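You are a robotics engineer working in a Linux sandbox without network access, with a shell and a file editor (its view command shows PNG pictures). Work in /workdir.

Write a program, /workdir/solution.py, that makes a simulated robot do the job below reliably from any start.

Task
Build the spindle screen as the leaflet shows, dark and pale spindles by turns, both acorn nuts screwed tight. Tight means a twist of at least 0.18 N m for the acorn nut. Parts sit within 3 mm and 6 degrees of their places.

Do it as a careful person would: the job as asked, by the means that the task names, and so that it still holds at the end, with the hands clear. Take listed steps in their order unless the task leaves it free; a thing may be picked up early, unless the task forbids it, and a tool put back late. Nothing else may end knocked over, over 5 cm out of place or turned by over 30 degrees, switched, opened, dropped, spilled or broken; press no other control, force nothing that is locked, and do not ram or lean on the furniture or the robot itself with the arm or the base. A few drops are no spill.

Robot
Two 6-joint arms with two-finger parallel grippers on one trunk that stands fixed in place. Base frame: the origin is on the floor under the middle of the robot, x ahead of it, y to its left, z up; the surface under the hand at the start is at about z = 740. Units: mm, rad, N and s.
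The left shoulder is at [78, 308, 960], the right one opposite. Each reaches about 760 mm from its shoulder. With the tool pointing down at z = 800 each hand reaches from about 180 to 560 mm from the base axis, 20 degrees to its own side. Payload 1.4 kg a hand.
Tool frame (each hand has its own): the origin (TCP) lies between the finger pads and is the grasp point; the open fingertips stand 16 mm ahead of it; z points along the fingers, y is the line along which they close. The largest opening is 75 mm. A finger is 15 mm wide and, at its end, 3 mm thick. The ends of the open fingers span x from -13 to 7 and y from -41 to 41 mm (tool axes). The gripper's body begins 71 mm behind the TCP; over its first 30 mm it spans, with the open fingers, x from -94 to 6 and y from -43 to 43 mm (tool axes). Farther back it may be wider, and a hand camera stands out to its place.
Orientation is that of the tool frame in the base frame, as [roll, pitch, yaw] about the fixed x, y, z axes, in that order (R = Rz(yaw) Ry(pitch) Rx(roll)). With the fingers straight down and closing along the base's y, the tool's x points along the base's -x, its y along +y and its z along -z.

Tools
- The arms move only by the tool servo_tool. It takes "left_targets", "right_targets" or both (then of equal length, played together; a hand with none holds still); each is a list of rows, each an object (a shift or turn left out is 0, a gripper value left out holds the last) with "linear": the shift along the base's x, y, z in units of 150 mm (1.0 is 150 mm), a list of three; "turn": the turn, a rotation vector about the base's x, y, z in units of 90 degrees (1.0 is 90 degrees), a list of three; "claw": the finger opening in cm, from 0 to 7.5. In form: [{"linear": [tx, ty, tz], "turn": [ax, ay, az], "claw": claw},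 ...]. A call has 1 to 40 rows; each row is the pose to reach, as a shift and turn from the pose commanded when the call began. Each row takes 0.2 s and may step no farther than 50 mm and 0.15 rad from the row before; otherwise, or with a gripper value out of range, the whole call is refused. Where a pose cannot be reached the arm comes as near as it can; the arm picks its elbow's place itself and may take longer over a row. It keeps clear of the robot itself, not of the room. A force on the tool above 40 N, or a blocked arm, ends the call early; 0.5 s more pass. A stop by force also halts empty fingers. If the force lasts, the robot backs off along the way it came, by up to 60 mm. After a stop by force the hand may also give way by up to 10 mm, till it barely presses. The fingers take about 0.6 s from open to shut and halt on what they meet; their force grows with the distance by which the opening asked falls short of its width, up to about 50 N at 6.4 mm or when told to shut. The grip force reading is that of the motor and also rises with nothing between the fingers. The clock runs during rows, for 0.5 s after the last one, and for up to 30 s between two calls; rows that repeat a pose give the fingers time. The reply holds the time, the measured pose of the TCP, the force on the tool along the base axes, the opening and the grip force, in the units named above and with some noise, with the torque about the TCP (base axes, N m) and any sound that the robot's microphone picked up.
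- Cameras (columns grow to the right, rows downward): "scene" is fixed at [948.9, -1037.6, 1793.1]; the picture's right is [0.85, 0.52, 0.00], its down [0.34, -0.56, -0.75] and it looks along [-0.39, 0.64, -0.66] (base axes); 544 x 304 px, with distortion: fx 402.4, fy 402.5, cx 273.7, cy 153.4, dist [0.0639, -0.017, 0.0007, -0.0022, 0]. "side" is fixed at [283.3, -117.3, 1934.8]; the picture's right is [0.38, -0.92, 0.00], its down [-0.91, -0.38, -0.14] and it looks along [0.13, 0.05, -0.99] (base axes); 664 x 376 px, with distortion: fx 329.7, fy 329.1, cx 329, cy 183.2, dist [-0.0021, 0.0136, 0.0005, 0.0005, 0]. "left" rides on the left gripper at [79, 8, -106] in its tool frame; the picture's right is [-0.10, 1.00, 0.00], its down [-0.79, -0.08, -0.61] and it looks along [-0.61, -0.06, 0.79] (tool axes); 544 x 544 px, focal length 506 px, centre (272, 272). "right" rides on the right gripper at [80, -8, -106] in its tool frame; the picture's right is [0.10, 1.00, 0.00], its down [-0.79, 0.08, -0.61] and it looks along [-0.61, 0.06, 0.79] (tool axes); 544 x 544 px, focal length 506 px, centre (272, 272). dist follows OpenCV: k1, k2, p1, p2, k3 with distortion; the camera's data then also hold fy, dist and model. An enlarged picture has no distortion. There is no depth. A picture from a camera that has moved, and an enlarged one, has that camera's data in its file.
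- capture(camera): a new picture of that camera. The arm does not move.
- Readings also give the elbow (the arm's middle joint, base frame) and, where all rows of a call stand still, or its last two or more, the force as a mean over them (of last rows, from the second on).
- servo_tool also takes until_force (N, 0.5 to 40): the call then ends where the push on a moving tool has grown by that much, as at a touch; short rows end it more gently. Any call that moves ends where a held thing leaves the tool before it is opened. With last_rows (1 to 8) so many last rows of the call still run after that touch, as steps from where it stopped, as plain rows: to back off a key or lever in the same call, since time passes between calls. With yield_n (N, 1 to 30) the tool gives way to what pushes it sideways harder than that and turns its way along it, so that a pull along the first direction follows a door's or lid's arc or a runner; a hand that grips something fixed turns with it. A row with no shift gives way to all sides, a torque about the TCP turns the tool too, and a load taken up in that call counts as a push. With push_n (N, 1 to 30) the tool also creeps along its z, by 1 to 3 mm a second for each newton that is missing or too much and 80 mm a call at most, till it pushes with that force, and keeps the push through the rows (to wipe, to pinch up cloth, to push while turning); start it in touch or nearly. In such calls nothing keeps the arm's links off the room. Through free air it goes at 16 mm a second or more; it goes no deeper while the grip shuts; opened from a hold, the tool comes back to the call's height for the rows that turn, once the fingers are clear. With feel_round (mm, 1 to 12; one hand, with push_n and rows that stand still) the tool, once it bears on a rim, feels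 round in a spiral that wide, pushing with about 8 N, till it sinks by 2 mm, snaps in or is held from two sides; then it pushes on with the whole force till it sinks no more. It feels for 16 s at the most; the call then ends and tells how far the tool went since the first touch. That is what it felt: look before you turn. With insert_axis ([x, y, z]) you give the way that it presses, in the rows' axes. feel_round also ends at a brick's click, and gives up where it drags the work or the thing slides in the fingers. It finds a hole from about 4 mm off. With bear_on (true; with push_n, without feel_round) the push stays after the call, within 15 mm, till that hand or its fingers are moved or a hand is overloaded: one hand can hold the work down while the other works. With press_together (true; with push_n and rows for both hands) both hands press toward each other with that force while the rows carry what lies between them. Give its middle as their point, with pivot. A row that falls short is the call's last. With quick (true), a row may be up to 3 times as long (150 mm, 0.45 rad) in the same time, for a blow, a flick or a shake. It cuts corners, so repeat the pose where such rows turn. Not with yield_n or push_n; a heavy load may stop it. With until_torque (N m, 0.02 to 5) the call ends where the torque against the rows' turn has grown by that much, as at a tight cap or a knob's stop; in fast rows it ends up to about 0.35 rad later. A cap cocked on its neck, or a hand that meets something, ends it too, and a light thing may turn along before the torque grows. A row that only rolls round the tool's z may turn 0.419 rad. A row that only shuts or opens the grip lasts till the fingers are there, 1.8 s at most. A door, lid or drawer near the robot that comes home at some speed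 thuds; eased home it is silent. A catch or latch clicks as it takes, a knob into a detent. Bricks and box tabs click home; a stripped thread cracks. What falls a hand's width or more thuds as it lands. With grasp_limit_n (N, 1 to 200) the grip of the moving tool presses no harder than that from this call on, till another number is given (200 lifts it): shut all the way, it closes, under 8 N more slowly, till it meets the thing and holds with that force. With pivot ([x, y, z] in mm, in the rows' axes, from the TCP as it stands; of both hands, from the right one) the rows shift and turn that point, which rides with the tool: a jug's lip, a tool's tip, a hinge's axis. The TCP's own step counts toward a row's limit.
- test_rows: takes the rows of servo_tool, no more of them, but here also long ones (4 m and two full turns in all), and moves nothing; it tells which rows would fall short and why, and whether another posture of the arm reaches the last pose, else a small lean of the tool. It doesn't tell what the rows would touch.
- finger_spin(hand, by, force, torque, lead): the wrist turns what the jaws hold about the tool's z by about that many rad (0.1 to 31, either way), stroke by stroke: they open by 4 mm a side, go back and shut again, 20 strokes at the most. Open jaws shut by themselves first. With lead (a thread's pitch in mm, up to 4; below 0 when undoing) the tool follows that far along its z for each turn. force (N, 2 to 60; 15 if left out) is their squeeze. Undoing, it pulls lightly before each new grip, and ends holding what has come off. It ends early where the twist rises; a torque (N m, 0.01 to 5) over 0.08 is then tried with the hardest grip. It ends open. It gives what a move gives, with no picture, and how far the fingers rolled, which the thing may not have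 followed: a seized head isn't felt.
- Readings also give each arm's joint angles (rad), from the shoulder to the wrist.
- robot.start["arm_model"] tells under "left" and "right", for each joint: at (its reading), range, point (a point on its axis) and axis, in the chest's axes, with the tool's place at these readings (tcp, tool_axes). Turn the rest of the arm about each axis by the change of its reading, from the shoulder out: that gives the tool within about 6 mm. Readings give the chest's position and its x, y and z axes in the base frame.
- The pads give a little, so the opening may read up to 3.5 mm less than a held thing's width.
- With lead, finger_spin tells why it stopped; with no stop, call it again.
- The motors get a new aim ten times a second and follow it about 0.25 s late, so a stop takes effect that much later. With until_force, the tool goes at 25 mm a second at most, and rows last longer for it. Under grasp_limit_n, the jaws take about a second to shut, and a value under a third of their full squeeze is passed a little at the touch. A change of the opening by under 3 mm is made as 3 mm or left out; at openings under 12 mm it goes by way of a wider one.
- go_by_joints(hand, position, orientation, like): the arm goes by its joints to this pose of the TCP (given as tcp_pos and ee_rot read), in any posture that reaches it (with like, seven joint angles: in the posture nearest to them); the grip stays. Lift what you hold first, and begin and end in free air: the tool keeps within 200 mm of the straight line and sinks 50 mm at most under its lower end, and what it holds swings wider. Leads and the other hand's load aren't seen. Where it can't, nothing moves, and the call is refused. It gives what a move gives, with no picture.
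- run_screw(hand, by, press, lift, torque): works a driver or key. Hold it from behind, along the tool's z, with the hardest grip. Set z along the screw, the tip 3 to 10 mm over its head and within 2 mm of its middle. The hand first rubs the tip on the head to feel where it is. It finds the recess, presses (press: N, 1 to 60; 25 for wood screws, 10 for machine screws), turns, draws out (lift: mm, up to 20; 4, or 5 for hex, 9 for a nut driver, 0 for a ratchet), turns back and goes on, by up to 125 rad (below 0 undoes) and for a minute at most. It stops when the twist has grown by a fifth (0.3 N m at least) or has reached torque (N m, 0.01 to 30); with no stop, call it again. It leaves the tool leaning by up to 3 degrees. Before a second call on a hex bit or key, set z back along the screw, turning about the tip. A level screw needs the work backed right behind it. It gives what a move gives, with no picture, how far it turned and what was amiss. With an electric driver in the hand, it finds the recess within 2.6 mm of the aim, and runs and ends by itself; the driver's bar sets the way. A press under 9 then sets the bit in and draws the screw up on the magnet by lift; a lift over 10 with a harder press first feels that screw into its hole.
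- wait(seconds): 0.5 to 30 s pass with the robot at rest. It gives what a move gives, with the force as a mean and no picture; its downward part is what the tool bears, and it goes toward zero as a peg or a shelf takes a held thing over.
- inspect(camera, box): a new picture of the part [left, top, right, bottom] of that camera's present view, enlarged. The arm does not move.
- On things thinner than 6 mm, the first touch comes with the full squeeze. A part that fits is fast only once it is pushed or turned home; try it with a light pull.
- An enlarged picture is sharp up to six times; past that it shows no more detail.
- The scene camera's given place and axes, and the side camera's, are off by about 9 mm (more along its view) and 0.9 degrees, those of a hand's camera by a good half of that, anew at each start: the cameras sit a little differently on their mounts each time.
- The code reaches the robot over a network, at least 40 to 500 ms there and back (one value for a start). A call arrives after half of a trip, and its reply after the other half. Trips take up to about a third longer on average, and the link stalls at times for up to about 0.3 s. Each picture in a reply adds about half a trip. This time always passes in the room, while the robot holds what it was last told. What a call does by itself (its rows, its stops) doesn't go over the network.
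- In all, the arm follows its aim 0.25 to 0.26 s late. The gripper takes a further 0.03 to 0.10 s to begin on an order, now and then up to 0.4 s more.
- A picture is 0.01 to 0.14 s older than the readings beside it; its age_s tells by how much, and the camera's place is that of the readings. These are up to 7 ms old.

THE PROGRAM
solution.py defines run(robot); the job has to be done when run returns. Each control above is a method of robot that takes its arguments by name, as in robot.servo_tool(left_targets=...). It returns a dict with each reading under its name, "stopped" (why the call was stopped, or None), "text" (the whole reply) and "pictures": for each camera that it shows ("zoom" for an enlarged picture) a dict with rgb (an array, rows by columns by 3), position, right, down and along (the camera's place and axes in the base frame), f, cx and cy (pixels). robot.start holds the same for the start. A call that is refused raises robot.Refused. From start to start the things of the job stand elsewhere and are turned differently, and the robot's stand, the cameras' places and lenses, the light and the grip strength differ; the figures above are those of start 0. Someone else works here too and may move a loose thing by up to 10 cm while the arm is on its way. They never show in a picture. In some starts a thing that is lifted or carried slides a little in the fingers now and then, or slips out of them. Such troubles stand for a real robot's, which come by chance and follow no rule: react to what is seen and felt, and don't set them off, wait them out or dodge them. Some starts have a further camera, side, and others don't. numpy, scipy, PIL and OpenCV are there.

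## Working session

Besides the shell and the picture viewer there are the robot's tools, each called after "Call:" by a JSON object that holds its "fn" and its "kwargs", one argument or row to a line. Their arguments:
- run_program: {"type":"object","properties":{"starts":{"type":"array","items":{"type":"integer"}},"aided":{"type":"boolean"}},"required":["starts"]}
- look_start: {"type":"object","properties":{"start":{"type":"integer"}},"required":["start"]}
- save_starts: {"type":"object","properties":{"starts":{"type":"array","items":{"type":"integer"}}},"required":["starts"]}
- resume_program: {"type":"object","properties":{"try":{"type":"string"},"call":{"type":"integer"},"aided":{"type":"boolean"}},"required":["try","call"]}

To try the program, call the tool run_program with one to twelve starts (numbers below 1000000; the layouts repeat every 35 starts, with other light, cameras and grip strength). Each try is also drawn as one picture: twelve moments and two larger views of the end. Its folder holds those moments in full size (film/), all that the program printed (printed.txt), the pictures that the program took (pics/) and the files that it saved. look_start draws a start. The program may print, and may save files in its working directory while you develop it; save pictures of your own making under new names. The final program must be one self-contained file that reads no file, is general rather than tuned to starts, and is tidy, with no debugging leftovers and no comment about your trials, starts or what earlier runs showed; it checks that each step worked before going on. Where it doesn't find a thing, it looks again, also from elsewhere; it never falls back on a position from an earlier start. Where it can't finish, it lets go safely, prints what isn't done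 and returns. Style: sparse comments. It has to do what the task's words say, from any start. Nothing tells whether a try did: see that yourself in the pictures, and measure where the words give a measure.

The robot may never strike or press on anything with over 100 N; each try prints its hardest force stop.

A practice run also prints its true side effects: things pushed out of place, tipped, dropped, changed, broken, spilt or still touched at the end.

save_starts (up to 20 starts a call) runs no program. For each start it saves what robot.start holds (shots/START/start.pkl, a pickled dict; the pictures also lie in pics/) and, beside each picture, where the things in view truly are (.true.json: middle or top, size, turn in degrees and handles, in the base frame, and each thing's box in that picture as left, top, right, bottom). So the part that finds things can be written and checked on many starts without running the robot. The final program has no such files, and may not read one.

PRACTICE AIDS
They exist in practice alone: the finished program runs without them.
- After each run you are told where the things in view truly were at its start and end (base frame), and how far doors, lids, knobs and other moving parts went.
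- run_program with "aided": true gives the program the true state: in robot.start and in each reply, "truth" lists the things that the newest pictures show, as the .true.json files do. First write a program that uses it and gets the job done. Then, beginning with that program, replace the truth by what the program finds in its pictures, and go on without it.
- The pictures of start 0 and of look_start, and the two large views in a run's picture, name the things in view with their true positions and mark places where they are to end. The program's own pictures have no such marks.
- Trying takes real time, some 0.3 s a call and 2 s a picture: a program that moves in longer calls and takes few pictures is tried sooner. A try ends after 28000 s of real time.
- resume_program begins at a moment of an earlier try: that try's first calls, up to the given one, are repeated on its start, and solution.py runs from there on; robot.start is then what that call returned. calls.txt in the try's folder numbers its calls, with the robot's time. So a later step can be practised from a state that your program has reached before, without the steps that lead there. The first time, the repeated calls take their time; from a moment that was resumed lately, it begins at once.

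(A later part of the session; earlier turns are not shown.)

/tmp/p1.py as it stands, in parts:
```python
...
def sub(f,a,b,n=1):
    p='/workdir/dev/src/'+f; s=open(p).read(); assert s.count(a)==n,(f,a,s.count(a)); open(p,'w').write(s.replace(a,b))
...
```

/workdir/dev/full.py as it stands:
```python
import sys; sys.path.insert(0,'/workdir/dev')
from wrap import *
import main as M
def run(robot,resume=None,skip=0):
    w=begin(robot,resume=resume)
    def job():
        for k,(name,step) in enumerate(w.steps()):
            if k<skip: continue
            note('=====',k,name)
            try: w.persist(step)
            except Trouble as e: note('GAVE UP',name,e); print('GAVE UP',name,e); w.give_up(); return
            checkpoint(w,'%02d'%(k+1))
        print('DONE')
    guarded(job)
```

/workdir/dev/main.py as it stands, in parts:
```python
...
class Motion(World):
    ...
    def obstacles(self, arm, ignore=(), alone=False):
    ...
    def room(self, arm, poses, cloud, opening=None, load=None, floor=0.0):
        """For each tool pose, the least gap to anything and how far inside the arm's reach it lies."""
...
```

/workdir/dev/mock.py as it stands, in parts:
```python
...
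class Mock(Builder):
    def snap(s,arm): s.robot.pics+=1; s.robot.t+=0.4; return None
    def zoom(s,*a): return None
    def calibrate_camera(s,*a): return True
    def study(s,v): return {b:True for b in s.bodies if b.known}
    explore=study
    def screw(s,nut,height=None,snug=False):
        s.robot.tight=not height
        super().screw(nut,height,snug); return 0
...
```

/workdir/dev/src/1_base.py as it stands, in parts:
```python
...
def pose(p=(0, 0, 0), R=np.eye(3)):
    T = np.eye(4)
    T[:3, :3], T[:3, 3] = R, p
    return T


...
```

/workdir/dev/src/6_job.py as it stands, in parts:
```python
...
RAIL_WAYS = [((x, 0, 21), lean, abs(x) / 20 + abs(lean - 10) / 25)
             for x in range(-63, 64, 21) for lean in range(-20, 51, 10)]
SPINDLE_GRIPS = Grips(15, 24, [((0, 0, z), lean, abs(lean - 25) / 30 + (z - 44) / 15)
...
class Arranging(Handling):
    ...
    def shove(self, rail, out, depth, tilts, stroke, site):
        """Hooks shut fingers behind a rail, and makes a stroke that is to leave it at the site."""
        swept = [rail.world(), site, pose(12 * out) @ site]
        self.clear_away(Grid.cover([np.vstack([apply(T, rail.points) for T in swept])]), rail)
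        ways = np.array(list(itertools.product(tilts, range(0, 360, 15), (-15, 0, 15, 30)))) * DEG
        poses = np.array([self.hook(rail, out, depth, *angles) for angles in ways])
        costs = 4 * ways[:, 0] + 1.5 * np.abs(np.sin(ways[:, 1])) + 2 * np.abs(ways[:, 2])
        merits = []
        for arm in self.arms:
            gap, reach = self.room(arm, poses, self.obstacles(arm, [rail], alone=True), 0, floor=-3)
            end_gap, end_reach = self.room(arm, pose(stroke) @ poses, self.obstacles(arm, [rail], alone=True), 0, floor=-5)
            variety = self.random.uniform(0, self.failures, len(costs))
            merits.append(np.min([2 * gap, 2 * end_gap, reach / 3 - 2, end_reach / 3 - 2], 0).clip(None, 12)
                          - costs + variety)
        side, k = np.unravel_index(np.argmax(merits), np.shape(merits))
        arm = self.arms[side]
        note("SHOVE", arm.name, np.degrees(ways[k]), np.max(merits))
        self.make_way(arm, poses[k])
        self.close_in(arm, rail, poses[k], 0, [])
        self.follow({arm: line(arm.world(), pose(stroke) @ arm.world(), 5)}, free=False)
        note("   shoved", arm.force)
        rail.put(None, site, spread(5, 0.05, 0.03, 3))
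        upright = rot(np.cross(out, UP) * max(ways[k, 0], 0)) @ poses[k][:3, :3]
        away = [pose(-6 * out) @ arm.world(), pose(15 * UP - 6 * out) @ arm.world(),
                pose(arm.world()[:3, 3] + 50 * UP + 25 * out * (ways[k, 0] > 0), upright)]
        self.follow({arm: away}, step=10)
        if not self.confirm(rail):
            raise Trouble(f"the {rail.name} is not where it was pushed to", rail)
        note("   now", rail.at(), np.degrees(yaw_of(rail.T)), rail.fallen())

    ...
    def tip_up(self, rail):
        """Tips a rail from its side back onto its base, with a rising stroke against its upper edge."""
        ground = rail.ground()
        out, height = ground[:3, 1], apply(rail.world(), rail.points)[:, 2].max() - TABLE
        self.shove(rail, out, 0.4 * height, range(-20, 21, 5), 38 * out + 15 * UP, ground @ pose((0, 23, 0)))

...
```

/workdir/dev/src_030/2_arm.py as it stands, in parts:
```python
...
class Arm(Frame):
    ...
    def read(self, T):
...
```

View /tmp/m.png

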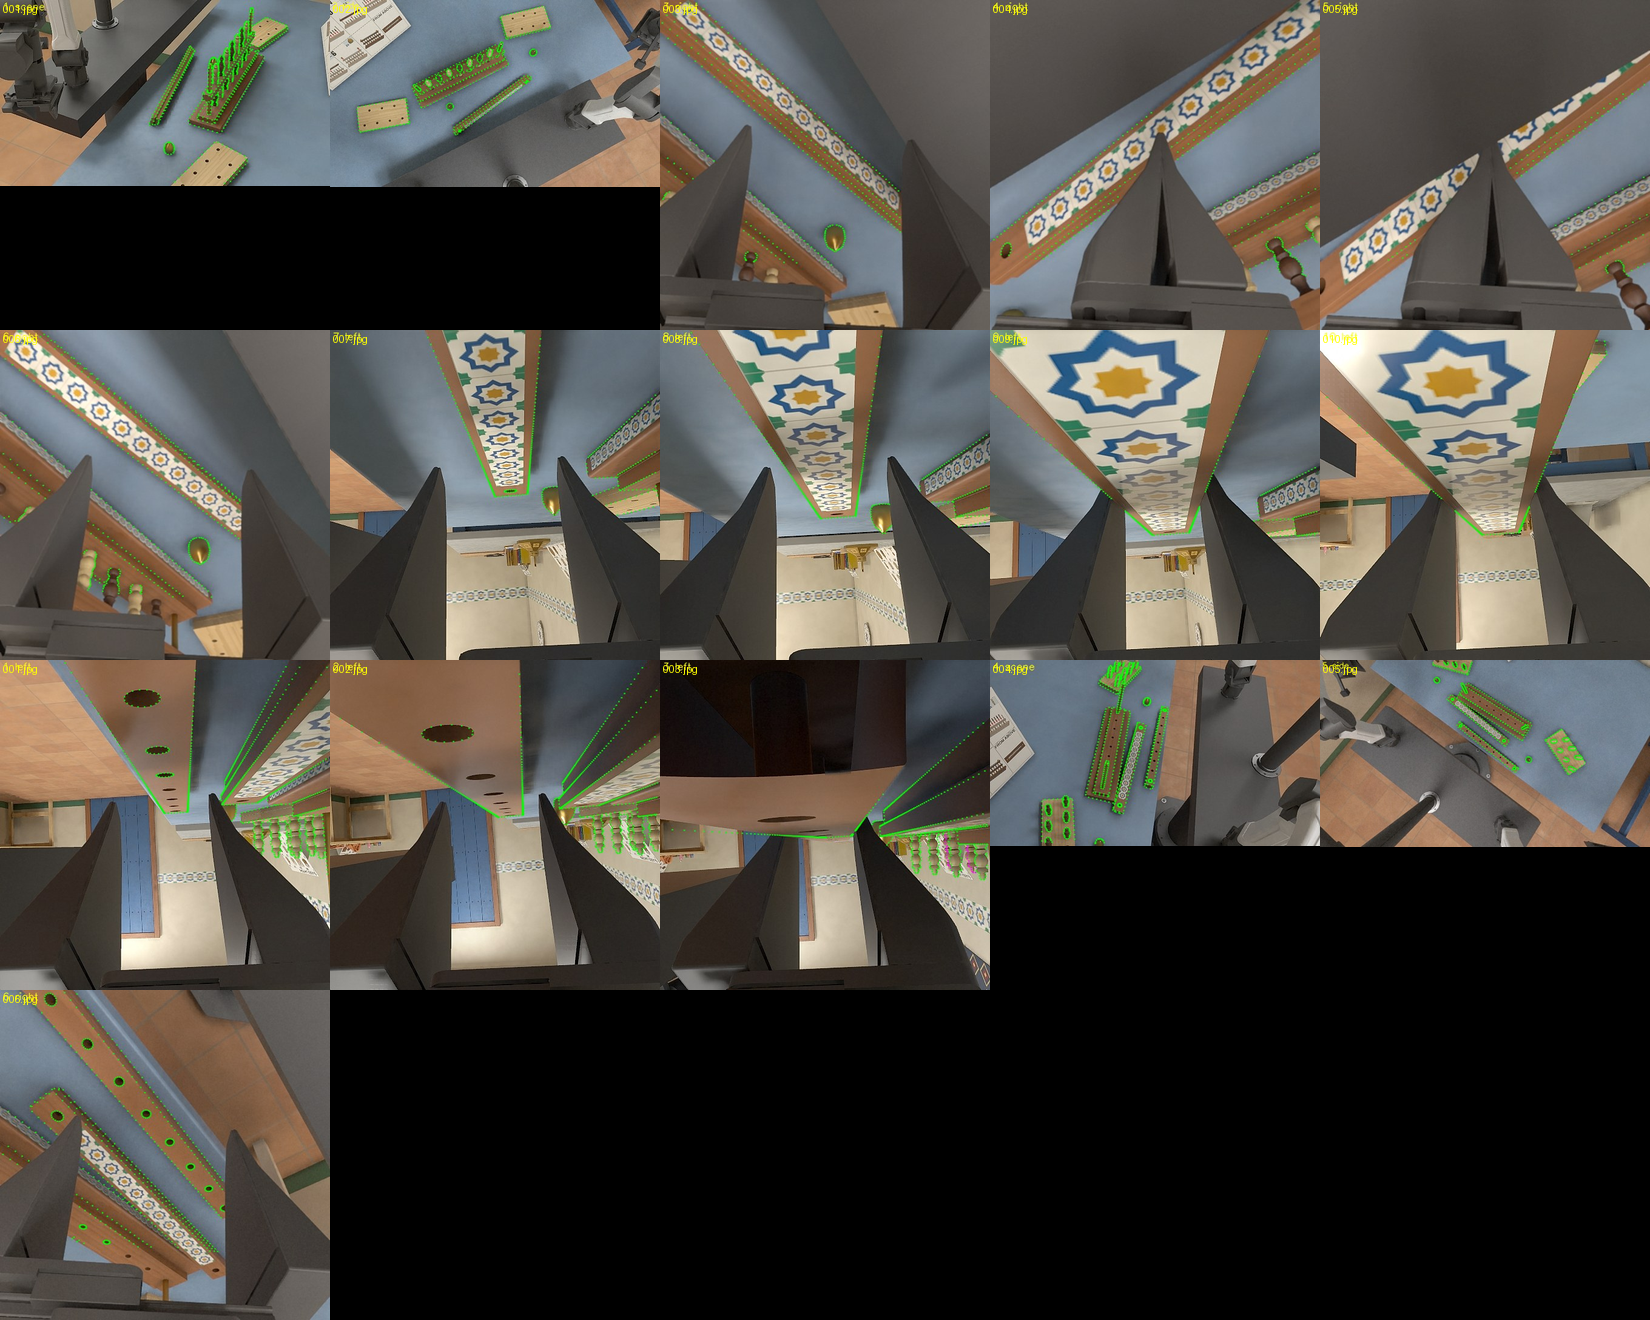

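```bash
cd /workdir; python - <<'E'
exec(open('/tmp/p1.py').read().split("sub('1_base.py'")[0])
sub('6_job.py','for x in range(-63, 64, 21) for lean in range(-20, 51, 10)]','for x in range(-63, 64, 21) for lean in range(-20, 41, 10)]')
sub('6_job.py','''            gap, reach = self.room(arm, poses, self.obstacles(arm, [rail], alone=True), 0, floor=-3)
            end_gap, end_reach = self.room(arm, pose(stroke) @ poses, self.obstacles(arm, [rail], alone=True), 0, floor=-5)
            variety = self.random.uniform(0, self.failures, len(costs))
            merits.append(np.min([2 * gap, 2 * end_gap, reach / 3 - 2, end_reach / 3 - 2], 0).clip(None, 12)
                          - costs + variety)
''','''            cloud = self.obstacles(arm, [rail], alone=True)
            gap, reach = np.minimum(self.room(arm, poses, cloud, 0, floor=-3),
                                    self.room(arm, pose(stroke) @ poses, cloud, 0, floor=-5))
            variety = self.random.uniform(0, self.failures, len(costs))
            merits.append(np.minimum(2 * np.minimum(gap, 6), reach / 3 - 2) - costs + variety)
''')
sub('6_job.py','costs = 4 * ways[:, 0] +','costs = 4 * np.abs(ways[:, 0]) +')
sub('6_job.py','range(-20, 21, 5), 38 * out','range(-20, 16, 5), 38 * out')
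E
sh dev/build.sh; tail -22 dev/mock.py; grep -h "plan .* rail" runs/027_*/log.txt runs/023_*/log.txt | grep -o "\[-\?[0-9.]*, -\?[0-9.]*, -[0-9.]*" | awk -F, '{print $3}' | sort | uniq -c; grep -h "DRAW" runs/02[237]_*/log.txt | cut -c1-80; grep -n "def hand_balls" -A14 dev/src/2_arm.py
```

```text
    return str(v)
def go(s,verbose=False,until=None):
    w=make(s); t=time.process_time(); ev=[]; cur=['']
    def note(*a):
        if verbose: print('[%d %.0f %.0f]'%(w.robot.n,w.robot.t,time.process_time()-t),*map(fmt,a))
        if a[0] in('TROUBLE','MOVE','STOW','DRAW','NO WAY','STOPPED','MISSED') or a[0]=='plan' and a[2]<2: ev.append(cur[0][:18]+': '+' '.join(map(fmt,a)))
    M.note=note
    try:
        for name,step in w.steps():
            cur[0]=name
            if name==until: return w
            if verbose: print('==',name)
            w.persist(step)
        res='ok'
    except Trouble as e: res='FAIL %s: %s'%(name,e)
    except Exception: res='CRASH '+traceback.format_exc()
    print('start',s,res,'calls',w.robot.n,'pics',w.robot.pics,'t %.0f cpu %.0f'%(w.robot.t,time.process_time()-t)); print('\n'.join('     '+e[:150] for e in ev[:14]),flush=True)
    return w
if __name__=='__main__':
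    v='-v' in sys.argv
    for s in sys.argv[1:]:
        if s!='-v': go(int(s),v)
      1  -0.64
     32  -0.77
     11  -0.87
      2  -0.94
     16  -0.98
     17  -1.0
[554 932s] DRAW left 14 6.74
[534 915s] DRAW left 18 3.99
[499 864s] DRAW right 9 7.53
[354 744s] DRAW right 9 7.66
[514 865s] DRAW right 18 -4.86
154:    def hand_balls(self, poses):
155-        return np.dstack([apply(poses, self.balls[:, :3]), np.tile(self.balls[:, 3], (len(poses), 1))])
156-
157-    def link_balls(self, T, margin=0.0):
158-        return np.vstack([self.reach(T)[1] + (0, 0, 0, margin), self.hand_balls(T[None])[0]])
159-
160-    def cloud(self):
161-        ends = np.vstack([PALM.points] + [finger.points for finger in self.fingers])
162-        return np.vstack([self.link_balls(self.world(), 28), np.c_[apply(self.world(), ends), np.full(len(ends), 20)]])
163-
164-
165-def fingers_at(opening):
166-    """Each finger as two convex pieces, tip and root."""
167-    pieces = []
168-    for side in (1, -1):
```

```bash
cd /workdir; sed -i "s/'DRAW',/'SHOVE',/" dev/mock.py; grep -q "def lay" dev/mock.py || sed -i 's/    explore=study/    explore=study\n    def lay(s,v,b,*a): return {b:True}/' dev/mock.py
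(timeout 3000 python dev/mock.py $(seq 0 2 34) > /tmp/mock_a.txt 2>&1 &  timeout 3000 python dev/mock.py $(seq 1 2 33) > /tmp/mock_b.txt 2>&1; wait); grep -h "^start" /tmp/mock_a.txt /tmp/mock_b.txt | cut -c1-90; grep -h "TROUBLE\|SHOVE\|NO WAY" /tmp/mock_a.txt /tmp/mock_b.txt | cut -c1-150
```

```text
start 0 ok calls 624 pics 176 t 1490 cpu 24
start 2 ok calls 580 pics 166 t 1402 cpu 22
start 4 ok calls 576 pics 161 t 1419 cpu 23
start 6 ok calls 551 pics 156 t 1333 cpu 22
start 8 ok calls 600 pics 171 t 1432 cpu 22
start 10 ok calls 607 pics 171 t 1457 cpu 25
start 12 ok calls 563 pics 161 t 1368 cpu 23
start 14 ok calls 579 pics 166 t 1381 cpu 22
start 16 ok calls 655 pics 182 t 1597 cpu 34
start 18 ok calls 578 pics 166 t 1389 cpu 22
start 20 ok calls 590 pics 166 t 1441 cpu 23
start 22 ok calls 607 pics 171 t 1455 cpu 22
start 24 ok calls 620 pics 174 t 1500 cpu 28
start 26 ok calls 575 pics 164 t 1391 cpu 26
start 28 ok calls 603 pics 171 t 1433 cpu 25
start 30 ok calls 604 pics 171 t 1466 cpu 27
start 32 ok calls 594 pics 166 t 1444 cpu 28
start 34 ok calls 600 pics 171 t 1439 cpu 25
start 1 ok calls 642 pics 179 t 1541 cpu 27
start 3 ok calls 587 pics 166 t 1445 cpu 24
start 5 ok calls 591 pics 166 t 1425 cpu 21
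start 7 ok calls 587 pics 166 t 1430 cpu 24
start 9 ok calls 569 pics 161 t 1386 cpu 21
start 11 ok calls 591 pics 169 t 1416 cpu 25
start 13 ok calls 583 pics 166 t 1403 cpu 22
start 15 ok calls 625 pics 174 t 1502 cpu 27
start 17 ok calls 597 pics 167 t 1467 cpu 33
start 19 ok calls 597 pics 169 t 1433 cpu 24
start 21 ok calls 585 pics 166 t 1410 cpu 22
start 23 ok calls 610 pics 171 t 1482 cpu 24
start 25 ok calls 605 pics 171 t 1449 cpu 25
start 27 ok calls 591 pics 166 t 1447 cpu 25
start 29 ok calls 598 pics 171 t 1429 cpu 24
start 31 ok calls 602 pics 171 t 1432 cpu 25
start 33 ok calls 633 pics 179 t 1514 cpu 28
     the pierced rail: SHOVE left [ 10. 270.   0.] 9.8
     the inlaid rail: SHOVE left [45.  0.  0.] 2.5
     the inlaid rail: SHOVE right [50.  0.  0.] -6.8
     the inlaid rail: SHOVE left [ 10. 270.   0.] 9.8
     the first nut: NO WAY right [ 186. -169.  787.]
     the first nut: TROUBLE Trouble('there is no clear way for the right arm') 
     the inlaid rail: SHOVE left [ 40. 180.   0.] 9.2
```

```bash
cd /workdir; cp dev/full.py solution.py; df -h /workdir | tail -1
```

```text
/dev/vda        252G   32G   50G  40% /
```

Call:
{"fn": "run_program", "kwargs": {
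  "starts": [1239,1271,1273,1275,1276,1277,1280,1281,1282,1283,1285,1287]
}}

```text
start 1239: the program ran to its end; ended at 1726 s after 835 calls; force stops 0; side effects: none; picture: runs/035_start1239/film.png
truly, at the start (base frame, mm): screen plinth middle [508.0, -48.0, 843.0], turned -97.0 degrees; bobbin spindle middle [465.0, -335.0, 789.0], turned -51.0 degrees; ball spindle middle [507.0, 320.0, 789.0], turned -122.0 degrees; bobbin spindle middle [497.0, -374.0, 789.0], turned -51.0 degrees; ball spindle middle [533.0, 363.0, 789.0], turned -122.0 degrees; ball spindle middle [480.0, 278.0, 789.0], turned -122.0 degrees; bobbin spindle middle [529.0, -413.0, 789.0], turned -51.0 degrees; ball spindle middle [454.0, 236.0, 789.0], turned -122.0 degrees; bobbin spindle middle [560.0, -452.0, 789.0], turned -51.0 degrees; ball spindle middle [567.0, 313.0, 789.0], turned -122.0 degrees; ball spindle middle [540.0, 270.0, 789.0], turned -122.0 degrees; bobbin spindle middle [555.0, -359.0, 789.0], turned -51.0 degrees; ball spindle middle [514.0, 228.0, 789.0], turned -122.0 degrees; bobbin spindle middle [587.0, -397.0, 789.0], turned -51.0 degrees; pierced rail middle [386.0, 15.0, 751.0], turned -90.0 degrees; inlaid rail middle [293.0, -93.0, 751.0], turned -76.0 degrees
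truly, at the end (base frame, mm): screen plinth middle [411.0, -40.0, 843.0], turned -84.0 degrees; bobbin spindle middle [421.0, -123.0, 803.0], turned -39.0 degrees; ball spindle middle [416.0, -81.0, 803.0], turned -174.0 degrees; bobbin spindle middle [426.0, -166.0, 883.0], turned -8.0 degrees; ball spindle middle [406.0, 2.0, 803.0], turned -173.0 degrees; ball spindle middle [397.0, 86.0, 803.0], turned -158.0 degrees; bobbin spindle middle [407.0, 1.0, 883.0], turned 7.0 degrees; ball spindle middle [425.0, -165.0, 803.0], turned -174.0 degrees; bobbin spindle middle [416.0, -81.0, 883.0], turned 4.0 degrees; ball spindle middle [411.0, -41.0, 883.0], turned 168.0 degrees; ball spindle middle [421.0, -124.0, 883.0], turned -174.0 degrees; bobbin spindle middle [402.0, 44.0, 803.0], turned 38.0 degrees; ball spindle middle [402.0, 43.0, 883.0], turned 169.0 degrees; bobbin spindle middle [398.0, 85.0, 883.0], turned 7.0 degrees; pierced rail middle [411.0, -40.0, 843.0], turned -84.0 degrees; inlaid rail middle [411.0, -40.0, 923.0], turned -83.0 degrees
DONE

start 1271: the program ran to its end; ended at 2053 s after 907 calls; force stops 0; side effects: none; picture: runs/035_start1271/film.png
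truly, at the start (base frame, mm): screen plinth middle [509.0, -23.0, 843.0], turned -92.0 degrees; bobbin spindle middle [488.0, -289.0, 789.0], turned -102.0 degrees; ball spindle middle [387.0, 366.0, 789.0], turned -106.0 degrees; bobbin spindle middle [477.0, -338.0, 789.0], turned -102.0 degrees; ball spindle middle [402.0, 413.0, 789.0], turned -106.0 degrees; ball spindle middle [373.0, 318.0, 789.0], turned -106.0 degrees; bobbin spindle middle [466.0, -387.0, 789.0], turned -102.0 degrees; ball spindle middle [359.0, 270.0, 789.0], turned -106.0 degrees; bobbin spindle middle [456.0, -436.0, 789.0], turned -102.0 degrees; ball spindle middle [447.0, 374.0, 789.0], turned -106.0 degrees; ball spindle middle [433.0, 326.0, 789.0], turned -106.0 degrees; bobbin spindle middle [526.0, -374.0, 789.0], turned -102.0 degrees; ball spindle middle [419.0, 278.0, 789.0], turned -106.0 degrees; bobbin spindle middle [515.0, -423.0, 789.0], turned -102.0 degrees; pierced rail middle [279.0, -60.0, 751.0], turned -78.0 degrees; inlaid rail middle [180.0, -16.0, 751.0], turned 93.0 degrees
truly, at the end (base frame, mm): screen plinth middle [408.0, -15.0, 843.0], turned -90.0 degrees; bobbin spindle middle [407.0, -15.0, 803.0], turned -30.0 degrees; ball spindle middle [407.0, -57.0, 803.0], turned -166.0 degrees; bobbin spindle middle [407.0, 27.0, 883.0], turned -45.0 degrees; ball spindle middle [408.0, 27.0, 803.0], turned -165.0 degrees; ball spindle middle [408.0, -141.0, 803.0], turned -164.0 degrees; bobbin spindle middle [407.0, -99.0, 803.0], turned -91.0 degrees; ball spindle middle [407.0, -100.0, 883.0], turned -179.0 degrees; bobbin spindle middle [407.0, -57.0, 883.0], turned -59.0 degrees; ball spindle middle [408.0, 68.0, 883.0], turned 162.0 degrees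; ball spindle middle [407.0, -16.0, 883.0], turned -179.0 degrees; bobbin spindle middle [407.0, -141.0, 883.0], turned -46.0 degrees; ball spindle middle [408.0, 111.0, 803.0], turned -135.0 degrees; bobbin spindle middle [408.0, 69.0, 803.0], turned -15.0 degrees; pierced rail middle [408.0, -15.0, 843.0], turned -90.0 degrees; inlaid rail middle [407.0, -15.0, 923.0], turned 90.0 degrees
DONE

start 1273: the program ran to its end; ended at 1628 s after 816 calls; force stops 0; side effects: none; picture: runs/035_start1273/film.png
truly, at the start (base frame, mm): screen plinth middle [539.0, -57.0, 843.0], turned -96.0 degrees; bobbin spindle middle [486.0, -357.0, 789.0], turned -84.0 degrees; ball spindle middle [541.0, 364.0, 789.0], turned -99.0 degrees; bobbin spindle middle [492.0, -406.0, 789.0], turned -84.0 degrees; ball spindle middle [549.0, 414.0, 789.0], turned -99.0 degrees; ball spindle middle [533.0, 315.0, 789.0], turned -99.0 degrees; bobbin spindle middle [497.0, -456.0, 789.0], turned -84.0 degrees; ball spindle middle [525.0, 266.0, 789.0], turned -99.0 degrees; bobbin spindle middle [502.0, -506.0, 789.0], turned -84.0 degrees; ball spindle middle [599.0, 381.0, 789.0], turned -99.0 degrees; ball spindle middle [591.0, 331.0, 789.0], turned -99.0 degrees; bobbin spindle middle [549.0, -425.0, 789.0], turned -84.0 degrees; ball spindle middle [584.0, 282.0, 789.0], turned -99.0 degrees; bobbin spindle middle [554.0, -475.0, 789.0], turned -84.0 degrees; pierced rail middle [407.0, -12.0, 751.0], turned -89.0 degrees; inlaid rail middle [282.0, -44.0, 751.0], turned -85.0 degrees
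truly, at the end (base frame, mm): screen plinth middle [421.0, -50.0, 843.0], turned -91.0 degrees; bobbin spindle middle [421.0, -50.0, 803.0], turned 0.0 degrees; ball spindle middle [419.0, -176.0, 803.0], turned -166.0 degrees; bobbin spindle middle [423.0, 34.0, 803.0], turned 0.0 degrees; ball spindle middle [421.0, -50.0, 883.0], turned 177.0 degrees; ball spindle middle [419.0, -133.0, 883.0], turned -106.0 degrees; bobbin spindle middle [423.0, 76.0, 883.0], turned 12.0 degrees; ball spindle middle [423.0, 77.0, 803.0], turned -46.0 degrees; bobbin spindle middle [419.0, -176.0, 883.0], turned -14.0 degrees; ball spindle middle [422.0, -8.0, 803.0], turned -150.0 degrees; ball spindle middle [421.0, -92.0, 803.0], turned -150.0 degrees; bobbin spindle middle [420.0, -92.0, 883.0], turned -45.0 degrees; ball spindle middle [423.0, 34.0, 883.0], turned -91.0 degrees; bobbin spindle middle [421.0, -8.0, 883.0], turned -18.0 degrees; pierced rail middle [421.0, -50.0, 843.0], turned -91.0 degrees; inlaid rail middle [421.0, -50.0, 923.0], turned -91.0 degrees
DONE

start 1275: the program ran to its end; ended at 1729 s after 886 calls; force stops 0; side effects: none; picture: runs/035_start1275/film.png
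truly, at the start (base frame, mm): screen plinth middle [605.0, 77.0, 843.0], turned 178.0 degrees; bobbin spindle middle [541.0, -178.0, 789.0], turned -103.0 degrees; ball spindle middle [516.0, 293.0, 789.0], turned -94.0 degrees; bobbin spindle middle [530.0, -226.0, 789.0], turned -103.0 degrees; ball spindle middle [519.0, 343.0, 789.0], turned -94.0 degrees; ball spindle middle [512.0, 243.0, 789.0], turned -94.0 degrees; bobbin spindle middle [519.0, -275.0, 789.0], turned -103.0 degrees; ball spindle middle [509.0, 193.0, 789.0], turned -94.0 degrees; bobbin spindle middle [508.0, -324.0, 789.0], turned -103.0 degrees; ball spindle middle [572.0, 314.0, 789.0], turned -94.0 degrees; ball spindle middle [569.0, 264.0, 789.0], turned -94.0 degrees; bobbin spindle middle [578.0, -263.0, 789.0], turned -103.0 degrees; ball spindle middle [566.0, 214.0, 789.0], turned -94.0 degrees; bobbin spindle middle [567.0, -312.0, 789.0], turned -103.0 degrees; pierced rail middle [229.0, 80.0, 751.0], turned -91.0 degrees; inlaid rail middle [286.0, 71.0, 751.0], turned -88.0 degrees
truly, at the end (base frame, mm): screen plinth middle [397.0, -66.0, 843.0], turned -92.0 degrees; bobbin spindle middle [398.0, -25.0, 883.0], turned -79.0 degrees; ball spindle middle [400.0, 60.0, 803.0], turned -152.0 degrees; bobbin spindle middle [396.0, -109.0, 883.0], turned -92.0 degrees; ball spindle middle [398.0, -25.0, 803.0], turned -153.0 degrees; ball spindle middle [393.0, -192.0, 803.0], turned -152.0 degrees; bobbin spindle middle [395.0, -151.0, 803.0], turned -106.0 degrees; ball spindle middle [395.0, -151.0, 883.0], turned -78.0 degrees; bobbin spindle middle [394.0, -193.0, 883.0], turned -61.0 degrees; ball spindle middle [399.0, 17.0, 883.0], turned -166.0 degrees;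 ball spindle middle [396.0, -109.0, 803.0], turned -136.0 degrees; bobbin spindle middle [397.0, -66.0, 803.0], turned -107.0 degrees; ball spindle middle [397.0, -67.0, 883.0], turned -167.0 degrees; bobbin spindle middle [399.0, 18.0, 803.0], turned -28.0 degrees; pierced rail middle [397.0, -67.0, 843.0], turned -92.0 degrees; inlaid rail middle [397.0, -67.0, 923.0], turned -91.0 degrees
DONE

start 1276: the program ran to its end; ended at 1906 s after 983 calls; force stops 0; side effects: none; picture: runs/035_start1276/film.png
truly, at the start (base frame, mm): screen plinth middle [543.0, 7.0, 843.0], turned -172.0 degrees; bobbin spindle middle [457.0, -274.0, 789.0], turned -69.0 degrees; ball spindle middle [375.0, 281.0, 789.0], turned -99.0 degrees; bobbin spindle middle [475.0, -321.0, 789.0], turned -69.0 degrees; ball spindle middle [383.0, 331.0, 789.0], turned -99.0 degrees; ball spindle middle [367.0, 232.0, 789.0], turned -99.0 degrees; bobbin spindle middle [494.0, -367.0, 789.0], turned -69.0 degrees; ball spindle middle [359.0, 182.0, 789.0], turned -99.0 degrees; bobbin spindle middle [512.0, -414.0, 789.0], turned -69.0 degrees; ball spindle middle [433.0, 297.0, 789.0], turned -99.0 degrees; ball spindle middle [425.0, 248.0, 789.0], turned -99.0 degrees; bobbin spindle middle [536.0, -324.0, 789.0], turned -69.0 degrees; ball spindle middle [417.0, 199.0, 789.0], turned -99.0 degrees; bobbin spindle middle [554.0, -371.0, 789.0], turned -69.0 degrees; pierced rail middle [209.0, 161.0, 751.0], turned 90.0 degrees; inlaid rail middle [222.0, -281.0, 751.0], turned -101.0 degrees
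truly, at the end (base frame, mm): screen plinth middle [349.0, -104.0, 843.0], turned -100.0 degrees; bobbin spindle middle [348.0, -104.0, 803.0], turned -9.0 degrees; ball spindle middle [348.0, -105.0, 883.0], turned -176.0 degrees; bobbin spindle middle [356.0, -63.0, 883.0], turned -25.0 degrees; ball spindle middle [326.0, -228.0, 803.0], turned -174.0 degrees; ball spindle middle [356.0, -63.0, 803.0], turned -145.0 degrees; bobbin spindle middle [325.0, -228.0, 883.0], turned -25.0 degrees; ball spindle middle [341.0, -145.0, 803.0], turned -131.0 degrees; bobbin spindle middle [340.0, -145.0, 883.0], turned -26.0 degrees; ball spindle middle [364.0, -21.0, 883.0], turned -115.0 degrees; ball spindle middle [371.0, 20.0, 803.0], turned -131.0 degrees; bobbin spindle middle [363.0, -22.0, 803.0], turned 3.0 degrees; ball spindle middle [333.0, -187.0, 883.0], turned -161.0 degrees; bobbin spindle middle [370.0, 19.0, 883.0], turned 2.0 degrees; pierced rail middle [348.0, -104.0, 843.0], turned 80.0 degrees; inlaid rail middle [348.0, -104.0, 923.0], turned -100.0 degrees
Trouble: there is no place for the pierced rail.
Trouble: the pierced rail is not where it was.
DONE

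start 1277: the program ran to its end; ended at 1798 s after 851 calls; force stops 0; side effects: none; picture: runs/035_start1277/film.png
truly, at the start (base frame, mm): screen plinth middle [447.0, 110.0, 843.0], turned 96.0 degrees; bobbin spindle middle [369.0, -226.0, 789.0], turned -61.0 degrees; ball spindle middle [432.0, 520.0, 789.0], turned -113.0 degrees; bobbin spindle middle [393.0, -270.0, 789.0], turned -61.0 degrees; ball spindle middle [451.0, 566.0, 789.0], turned -113.0 degrees; ball spindle middle [413.0, 474.0, 789.0], turned -113.0 degrees; bobbin spindle middle [417.0, -314.0, 789.0], turned -61.0 degrees; ball spindle middle [393.0, 428.0, 789.0], turned -113.0 degrees; bobbin spindle middle [442.0, -357.0, 789.0], turned -61.0 degrees; ball spindle middle [492.0, 522.0, 789.0], turned -113.0 degrees; ball spindle middle [473.0, 476.0, 789.0], turned -113.0 degrees; bobbin spindle middle [453.0, -265.0, 789.0], turned -61.0 degrees; ball spindle middle [454.0, 430.0, 789.0], turned -113.0 degrees; bobbin spindle middle [478.0, -309.0, 789.0], turned -61.0 degrees; pierced rail middle [282.0, 33.0, 751.0], turned -86.0 degrees; inlaid rail middle [213.0, 88.0, 751.0], turned 90.0 degrees
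truly, at the end (base frame, mm): screen plinth middle [384.0, 76.0, 843.0], turned 95.0 degrees; bobbin spindle middle [390.0, -8.0, 803.0], turned -74.0 degrees; ball spindle middle [377.0, 159.0, 883.0], turned -131.0 degrees; bobbin spindle middle [377.0, 159.0, 803.0], turned -55.0 degrees; ball spindle middle [383.0, 75.0, 883.0], turned 140.0 degrees; ball spindle middle [381.0, 117.0, 803.0], turned -161.0 degrees; bobbin spindle middle [394.0, -50.0, 883.0], turned -10.0 degrees; ball spindle middle [394.0, -50.0, 803.0], turned 170.0 degrees; bobbin spindle middle [373.0, 200.0, 883.0], turned 4.0 degrees; ball spindle middle [390.0, -9.0, 883.0], turned 154.0 degrees; ball spindle middle [387.0, 34.0, 803.0], turned -176.0 degrees; bobbin spindle middle [387.0, 33.0, 883.0], turned -12.0 degrees; ball spindle middle [374.0, 201.0, 803.0], turned -149.0 degrees; bobbin spindle middle [380.0, 117.0, 883.0], turned -13.0 degrees; pierced rail middle [384.0, 75.0, 843.0], turned -85.0 degrees; inlaid rail middle [383.0, 75.0, 923.0], turned 95.0 degrees
Trouble: the nut is not where it was.
DONE

start 1280: the program ran to its end; ended at 1538 s after 861 calls; force stops 0; side effects: none; picture: runs/035_start1280/film.png
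truly, at the start (base frame, mm): screen plinth middle [550.0, -55.0, 843.0], turned -94.0 degrees; bobbin spindle middle [497.0, -341.0, 789.0], turned -108.0 degrees; ball spindle middle [412.0, 292.0, 789.0], turned -76.0 degrees; bobbin spindle middle [481.0, -389.0, 789.0], turned -108.0 degrees; ball spindle middle [400.0, 340.0, 789.0], turned -76.0 degrees; ball spindle middle [424.0, 243.0, 789.0], turned -76.0 degrees; bobbin spindle middle [465.0, -436.0, 789.0], turned -108.0 degrees; ball spindle middle [437.0, 195.0, 789.0], turned -76.0 degrees; bobbin spindle middle [449.0, -484.0, 789.0], turned -108.0 degrees; ball spindle middle [459.0, 330.0, 789.0], turned -76.0 degrees; ball spindle middle [472.0, 281.0, 789.0], turned -76.0 degrees; bobbin spindle middle [525.0, -430.0, 789.0], turned -108.0 degrees; ball spindle middle [484.0, 233.0, 789.0], turned -76.0 degrees; bobbin spindle middle [509.0, -477.0, 789.0], turned -108.0 degrees; pierced rail middle [409.0, -104.0, 751.0], turned -88.0 degrees; inlaid rail middle [313.0, 23.0, 751.0], turned -93.0 degrees
truly, at the end (base frame, mm): screen plinth middle [394.0, -76.0, 843.0], turned -97.0 degrees; bobbin spindle middle [394.0, -76.0, 803.0], turned -38.0 degrees; ball spindle middle [379.0, -201.0, 803.0], turned -141.0 degrees; bobbin spindle middle [409.0, 49.0, 883.0], turned -21.0 degrees; ball spindle middle [394.0, -76.0, 883.0], turned -171.0 degrees; ball spindle middle [384.0, -159.0, 883.0], turned -140.0 degrees; bobbin spindle middle [384.0, -160.0, 803.0], turned -95.0 degrees; ball spindle middle [408.0, 49.0, 803.0], turned -95.0 degrees; bobbin spindle middle [399.0, -34.0, 883.0], turned -50.0 degrees; ball spindle middle [399.0, -34.0, 803.0], turned -128.0 degrees;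 ball spindle middle [389.0, -118.0, 803.0], turned -124.0 degrees; bobbin spindle middle [404.0, 8.0, 803.0], turned -21.0 degrees; ball spindle middle [404.0, 7.0, 883.0], turned -66.0 degrees; bobbin spindle middle [380.0, -201.0, 883.0], turned -51.0 degrees; pierced rail middle [394.0, -76.0, 843.0], turned -97.0 degrees; inlaid rail middle [394.0, -76.0, 923.0], turned -96.0 degrees
DONE

start 1281: the program ran to its end; ended at 1636 s after 826 calls; force stops 0; side effects: none; picture: runs/035_start1281/film.png
truly, at the start (base frame, mm): screen plinth middle [546.0, -17.0, 843.0], turned -97.0 degrees; bobbin spindle middle [552.0, -289.0, 789.0], turned -106.0 degrees; ball spindle middle [380.0, 386.0, 789.0], turned -69.0 degrees; bobbin spindle middle [538.0, -337.0, 789.0], turned -106.0 degrees; ball spindle middle [362.0, 433.0, 789.0], turned -69.0 degrees; ball spindle middle [397.0, 339.0, 789.0], turned -69.0 degrees; bobbin spindle middle [524.0, -385.0, 789.0], turned -106.0 degrees; ball spindle middle [415.0, 292.0, 789.0], turned -69.0 degrees; bobbin spindle middle [510.0, -433.0, 789.0], turned -106.0 degrees; ball spindle middle [422.0, 429.0, 789.0], turned -69.0 degrees; ball spindle middle [440.0, 382.0, 789.0], turned -69.0 degrees; bobbin spindle middle [584.0, -377.0, 789.0], turned -106.0 degrees; ball spindle middle [458.0, 335.0, 789.0], turned -69.0 degrees; bobbin spindle middle [570.0, -425.0, 789.0], turned -106.0 degrees; pierced rail middle [421.0, 17.0, 751.0], turned -85.0 degrees; inlaid rail middle [289.0, 54.0, 751.0], turned -88.0 degrees
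truly, at the end (base frame, mm): screen plinth middle [419.0, -20.0, 843.0], turned -91.0 degrees; bobbin spindle middle [420.0, 106.0, 883.0], turned -61.0 degrees; ball spindle middle [418.0, -104.0, 883.0], turned -91.0 degrees; bobbin spindle middle [418.0, -62.0, 883.0], turned -75.0 degrees; ball spindle middle [420.0, 22.0, 803.0], turned -121.0 degrees; ball spindle middle [417.0, -146.0, 803.0], turned -136.0 degrees; bobbin spindle middle [417.0, -146.0, 883.0], turned -45.0 degrees; ball spindle middle [419.0, 64.0, 883.0], turned -137.0 degrees; bobbin spindle middle [418.0, -104.0, 803.0], turned -90.0 degrees; ball spindle middle [418.0, -62.0, 803.0], turned -135.0 degrees; ball spindle middle [419.0, -20.0, 883.0], turned -152.0 degrees; bobbin spindle middle [419.0, 22.0, 883.0], turned -60.0 degrees; ball spindle middle [420.0, 106.0, 803.0], turned -107.0 degrees; bobbin spindle middle [420.0, 64.0, 803.0], turned -16.0 degrees; pierced rail middle [419.0, -20.0, 843.0], turned -91.0 degrees; inlaid rail middle [419.0, -20.0, 923.0], turned -91.0 degrees
DONE

start 1282: the program ran to its end; ended at 1740 s after 930 calls; force stops 0; side effects: none; picture: runs/035_start1282/film.png
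truly, at the start (base frame, mm): screen plinth middle [588.0, -119.0, 843.0], turned -105.0 degrees; bobbin spindle middle [471.0, -399.0, 789.0], turned -99.0 degrees; ball spindle middle [565.0, 266.0, 789.0], turned -77.0 degrees; bobbin spindle middle [463.0, -448.0, 789.0], turned -99.0 degrees; ball spindle middle [554.0, 315.0, 789.0], turned -77.0 degrees; ball spindle middle [576.0, 217.0, 789.0], turned -77.0 degrees; bobbin spindle middle [455.0, -497.0, 789.0], turned -99.0 degrees; ball spindle middle [587.0, 168.0, 789.0], turned -77.0 degrees; bobbin spindle middle [448.0, -547.0, 789.0], turned -99.0 degrees; ball spindle middle [613.0, 302.0, 789.0], turned -77.0 degrees; ball spindle middle [624.0, 254.0, 789.0], turned -77.0 degrees; bobbin spindle middle [514.0, -481.0, 789.0], turned -99.0 degrees; ball spindle middle [635.0, 205.0, 789.0], turned -77.0 degrees; bobbin spindle middle [506.0, -531.0, 789.0], turned -99.0 degrees; pierced rail middle [438.0, -80.0, 751.0], turned -91.0 degrees; inlaid rail middle [376.0, -99.0, 751.0], turned 91.0 degrees
truly, at the end (base frame, mm): screen plinth middle [419.0, -41.0, 843.0], turned -90.0 degrees; bobbin spindle middle [418.0, -167.0, 883.0], turned -44.0 degrees; ball spindle middle [418.0, -167.0, 803.0], turned -138.0 degrees; bobbin spindle middle [419.0, 43.0, 803.0], turned 0.0 degrees; ball spindle middle [418.0, -42.0, 883.0], turned -153.0 degrees; ball spindle middle [418.0, 85.0, 803.0], turned -48.0 degrees; bobbin spindle middle [419.0, -41.0, 803.0], turned -2.0 degrees; ball spindle middle [418.0, -126.0, 883.0], turned -58.0 degrees; bobbin spindle middle [418.0, -84.0, 883.0], turned -30.0 degrees; ball spindle middle [419.0, -84.0, 803.0], turned -120.0 degrees; ball spindle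 middle [418.0, 0.0, 803.0], turned -121.0 degrees; bobbin spindle middle [419.0, -126.0, 803.0], turned -75.0 degrees; ball spindle middle [418.0, 42.0, 883.0], turned -76.0 degrees; bobbin spindle middle [418.0, 84.0, 883.0], turned 0.0 degrees; pierced rail middle [418.0, -42.0, 843.0], turned -90.0 degrees; inlaid rail middle [418.0, -42.0, 923.0], turned 90.0 degrees
Trouble: the nut slipped out of the fingers.
Trouble: the nut has been moved.
DONE

start 1283: the program ran to its end; ended at 1731 s after 843 calls; force stops 0; side effects: none; picture: runs/035_start1283/film.png
truly, at the start (base frame, mm): screen plinth middle [587.0, 57.0, 843.0], turned -76.0 degrees; bobbin spindle middle [398.0, -227.0, 789.0], turned -83.0 degrees; ball spindle middle [517.0, 450.0, 789.0], turned -70.0 degrees; bobbin spindle middle [404.0, -277.0, 789.0], turned -83.0 degrees; ball spindle middle [500.0, 497.0, 789.0], turned -70.0 degrees; ball spindle middle [534.0, 403.0, 789.0], turned -70.0 degrees; bobbin spindle middle [410.0, -326.0, 789.0], turned -83.0 degrees; ball spindle middle [551.0, 356.0, 789.0], turned -70.0 degrees; bobbin spindle middle [416.0, -376.0, 789.0], turned -83.0 degrees; ball spindle middle [560.0, 492.0, 789.0], turned -70.0 degrees; ball spindle middle [577.0, 445.0, 789.0], turned -70.0 degrees; bobbin spindle middle [462.0, -295.0, 789.0], turned -83.0 degrees; ball spindle middle [594.0, 398.0, 789.0], turned -70.0 degrees; bobbin spindle middle [467.0, -345.0, 789.0], turned -83.0 degrees; pierced rail middle [425.0, 106.0, 751.0], turned -89.0 degrees; inlaid rail middle [351.0, 75.0, 751.0], turned 91.0 degrees
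truly, at the end (base frame, mm): screen plinth middle [445.0, 49.0, 843.0], turned -90.0 degrees; bobbin spindle middle [445.0, 133.0, 803.0], turned -30.0 degrees; ball spindle middle [445.0, 175.0, 803.0], turned -75.0 degrees; bobbin spindle middle [445.0, -77.0, 883.0], turned -44.0 degrees; ball spindle middle [445.0, -35.0, 883.0], turned -165.0 degrees; ball spindle middle [444.0, 132.0, 883.0], turned -76.0 degrees; bobbin spindle middle [445.0, 175.0, 883.0], turned -29.0 degrees; ball spindle middle [445.0, -77.0, 803.0], turned -136.0 degrees; bobbin spindle middle [445.0, 6.0, 883.0], turned -29.0 degrees; ball spindle middle [445.0, 7.0, 803.0], turned -135.0 degrees; ball spindle middle [444.0, 91.0, 803.0], turned -120.0 degrees; bobbin spindle middle [445.0, 90.0, 883.0], turned -47.0 degrees; ball spindle middle [445.0, 49.0, 883.0], turned -75.0 degrees; bobbin spindle middle [445.0, 49.0, 803.0], turned -1.0 degrees; pierced rail middle [445.0, 49.0, 843.0], turned -90.0 degrees; inlaid rail middle [444.0, 49.0, 923.0], turned 90.0 degrees
Trouble: the nut has been moved.
DONE

start 1285: the program ran to its end; ended at 1683 s after 854 calls; force stops 0; side effects: none; picture: runs/035_start1285/film.png
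truly, at the start (base frame, mm): screen plinth middle [497.0, -68.0, 843.0], turned -83.0 degrees; bobbin spindle middle [523.0, -367.0, 789.0], turned -83.0 degrees; ball spindle middle [505.0, 296.0, 789.0], turned -91.0 degrees; bobbin spindle middle [529.0, -417.0, 789.0], turned -83.0 degrees; ball spindle middle [506.0, 346.0, 789.0], turned -91.0 degrees; ball spindle middle [505.0, 246.0, 789.0], turned -91.0 degrees; bobbin spindle middle [535.0, -466.0, 789.0], turned -83.0 degrees; ball spindle middle [504.0, 196.0, 789.0], turned -91.0 degrees; bobbin spindle middle [541.0, -516.0, 789.0], turned -83.0 degrees; ball spindle middle [561.0, 320.0, 789.0], turned -91.0 degrees; ball spindle middle [560.0, 270.0, 789.0], turned -91.0 degrees; bobbin spindle middle [586.0, -435.0, 789.0], turned -83.0 degrees; ball spindle middle [559.0, 220.0, 789.0], turned -91.0 degrees; bobbin spindle middle [592.0, -484.0, 789.0], turned -83.0 degrees; pierced rail middle [395.0, -50.0, 751.0], turned -90.0 degrees; inlaid rail middle [341.0, -136.0, 751.0], turned -91.0 degrees
truly, at the end (base frame, mm): screen plinth middle [391.0, -59.0, 843.0], turned -90.0 degrees; bobbin spindle middle [391.0, -143.0, 803.0], turned -75.0 degrees; ball spindle middle [390.0, -185.0, 803.0], turned -150.0 degrees; bobbin spindle middle [391.0, 25.0, 803.0], turned -2.0 degrees; ball spindle middle [392.0, 25.0, 883.0], turned -164.0 degrees; ball spindle middle [391.0, -143.0, 883.0], turned -90.0 degrees; bobbin spindle middle [391.0, -185.0, 883.0], turned 15.0 degrees; ball spindle middle [392.0, 67.0, 803.0], turned -89.0 degrees; bobbin spindle middle [392.0, 67.0, 883.0], turned 14.0 degrees; ball spindle middle [391.0, -17.0, 803.0], turned -136.0 degrees; ball spindle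 middle [391.0, -101.0, 803.0], turned -135.0 degrees; bobbin spindle middle [391.0, -101.0, 883.0], turned -45.0 degrees; ball spindle middle [391.0, -59.0, 883.0], turned -135.0 degrees; bobbin spindle middle [391.0, -17.0, 883.0], turned -15.0 degrees; pierced rail middle [391.0, -59.0, 843.0], turned -90.0 degrees; inlaid rail middle [391.0, -60.0, 923.0], turned -90.0 degrees
DONE

start 1287: the program ran to its end; ended at 1516 s after 832 calls; force stops 0; side effects: none; picture: runs/035_start1287/film.png
truly, at the start (base frame, mm): screen plinth middle [581.0, 129.0, 843.0], turned 89.0 degrees; bobbin spindle middle [479.0, -216.0, 789.0], turned -71.0 degrees; ball spindle middle [344.0, 474.0, 789.0], turned -82.0 degrees; bobbin spindle middle [496.0, -263.0, 789.0], turned -71.0 degrees; ball spindle middle [337.0, 524.0, 789.0], turned -82.0 degrees; ball spindle middle [350.0, 424.0, 789.0], turned -82.0 degrees; bobbin spindle middle [512.0, -311.0, 789.0], turned -71.0 degrees; ball spindle middle [357.0, 375.0, 789.0], turned -82.0 degrees; bobbin spindle middle [529.0, -358.0, 789.0], turned -71.0 degrees; ball spindle middle [395.0, 506.0, 789.0], turned -82.0 degrees; ball spindle middle [401.0, 457.0, 789.0], turned -82.0 degrees; bobbin spindle middle [556.0, -269.0, 789.0], turned -71.0 degrees; ball spindle middle [408.0, 407.0, 789.0], turned -82.0 degrees; bobbin spindle middle [572.0, -316.0, 789.0], turned -71.0 degrees; pierced rail middle [451.0, 39.0, 751.0], turned -80.0 degrees; inlaid rail middle [322.0, 98.0, 751.0], turned -98.0 degrees
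truly, at the end (base frame, mm): screen plinth middle [413.0, 43.0, 843.0], turned 85.0 degrees; bobbin spindle middle [416.0, 84.0, 883.0], turned -20.0 degrees; ball spindle middle [413.0, 42.0, 883.0], turned -125.0 degrees; bobbin spindle middle [404.0, -40.0, 803.0], turned -21.0 degrees; ball spindle middle [425.0, 168.0, 803.0], turned -157.0 degrees; ball spindle middle [401.0, -83.0, 803.0], turned -170.0 degrees; bobbin spindle middle [424.0, 168.0, 883.0], turned -21.0 degrees; ball spindle middle [421.0, 126.0, 883.0], turned -94.0 degrees; bobbin spindle middle [401.0, -83.0, 883.0], turned -19.0 degrees; ball spindle middle [404.0, -42.0, 883.0], turned 159.0 degrees; ball spindle middle [409.0, 1.0, 803.0], turned -140.0 degrees; bobbin spindle middle [413.0, 43.0, 803.0], turned -4.0 degrees; ball spindle middle [416.0, 84.0, 803.0], turned -141.0 degrees; bobbin spindle middle [409.0, 0.0, 883.0], turned -34.0 degrees; pierced rail middle [412.0, 43.0, 843.0], turned -95.0 degrees; inlaid rail middle [412.0, 42.0, 923.0], turned -95.0 degrees
DONE
```

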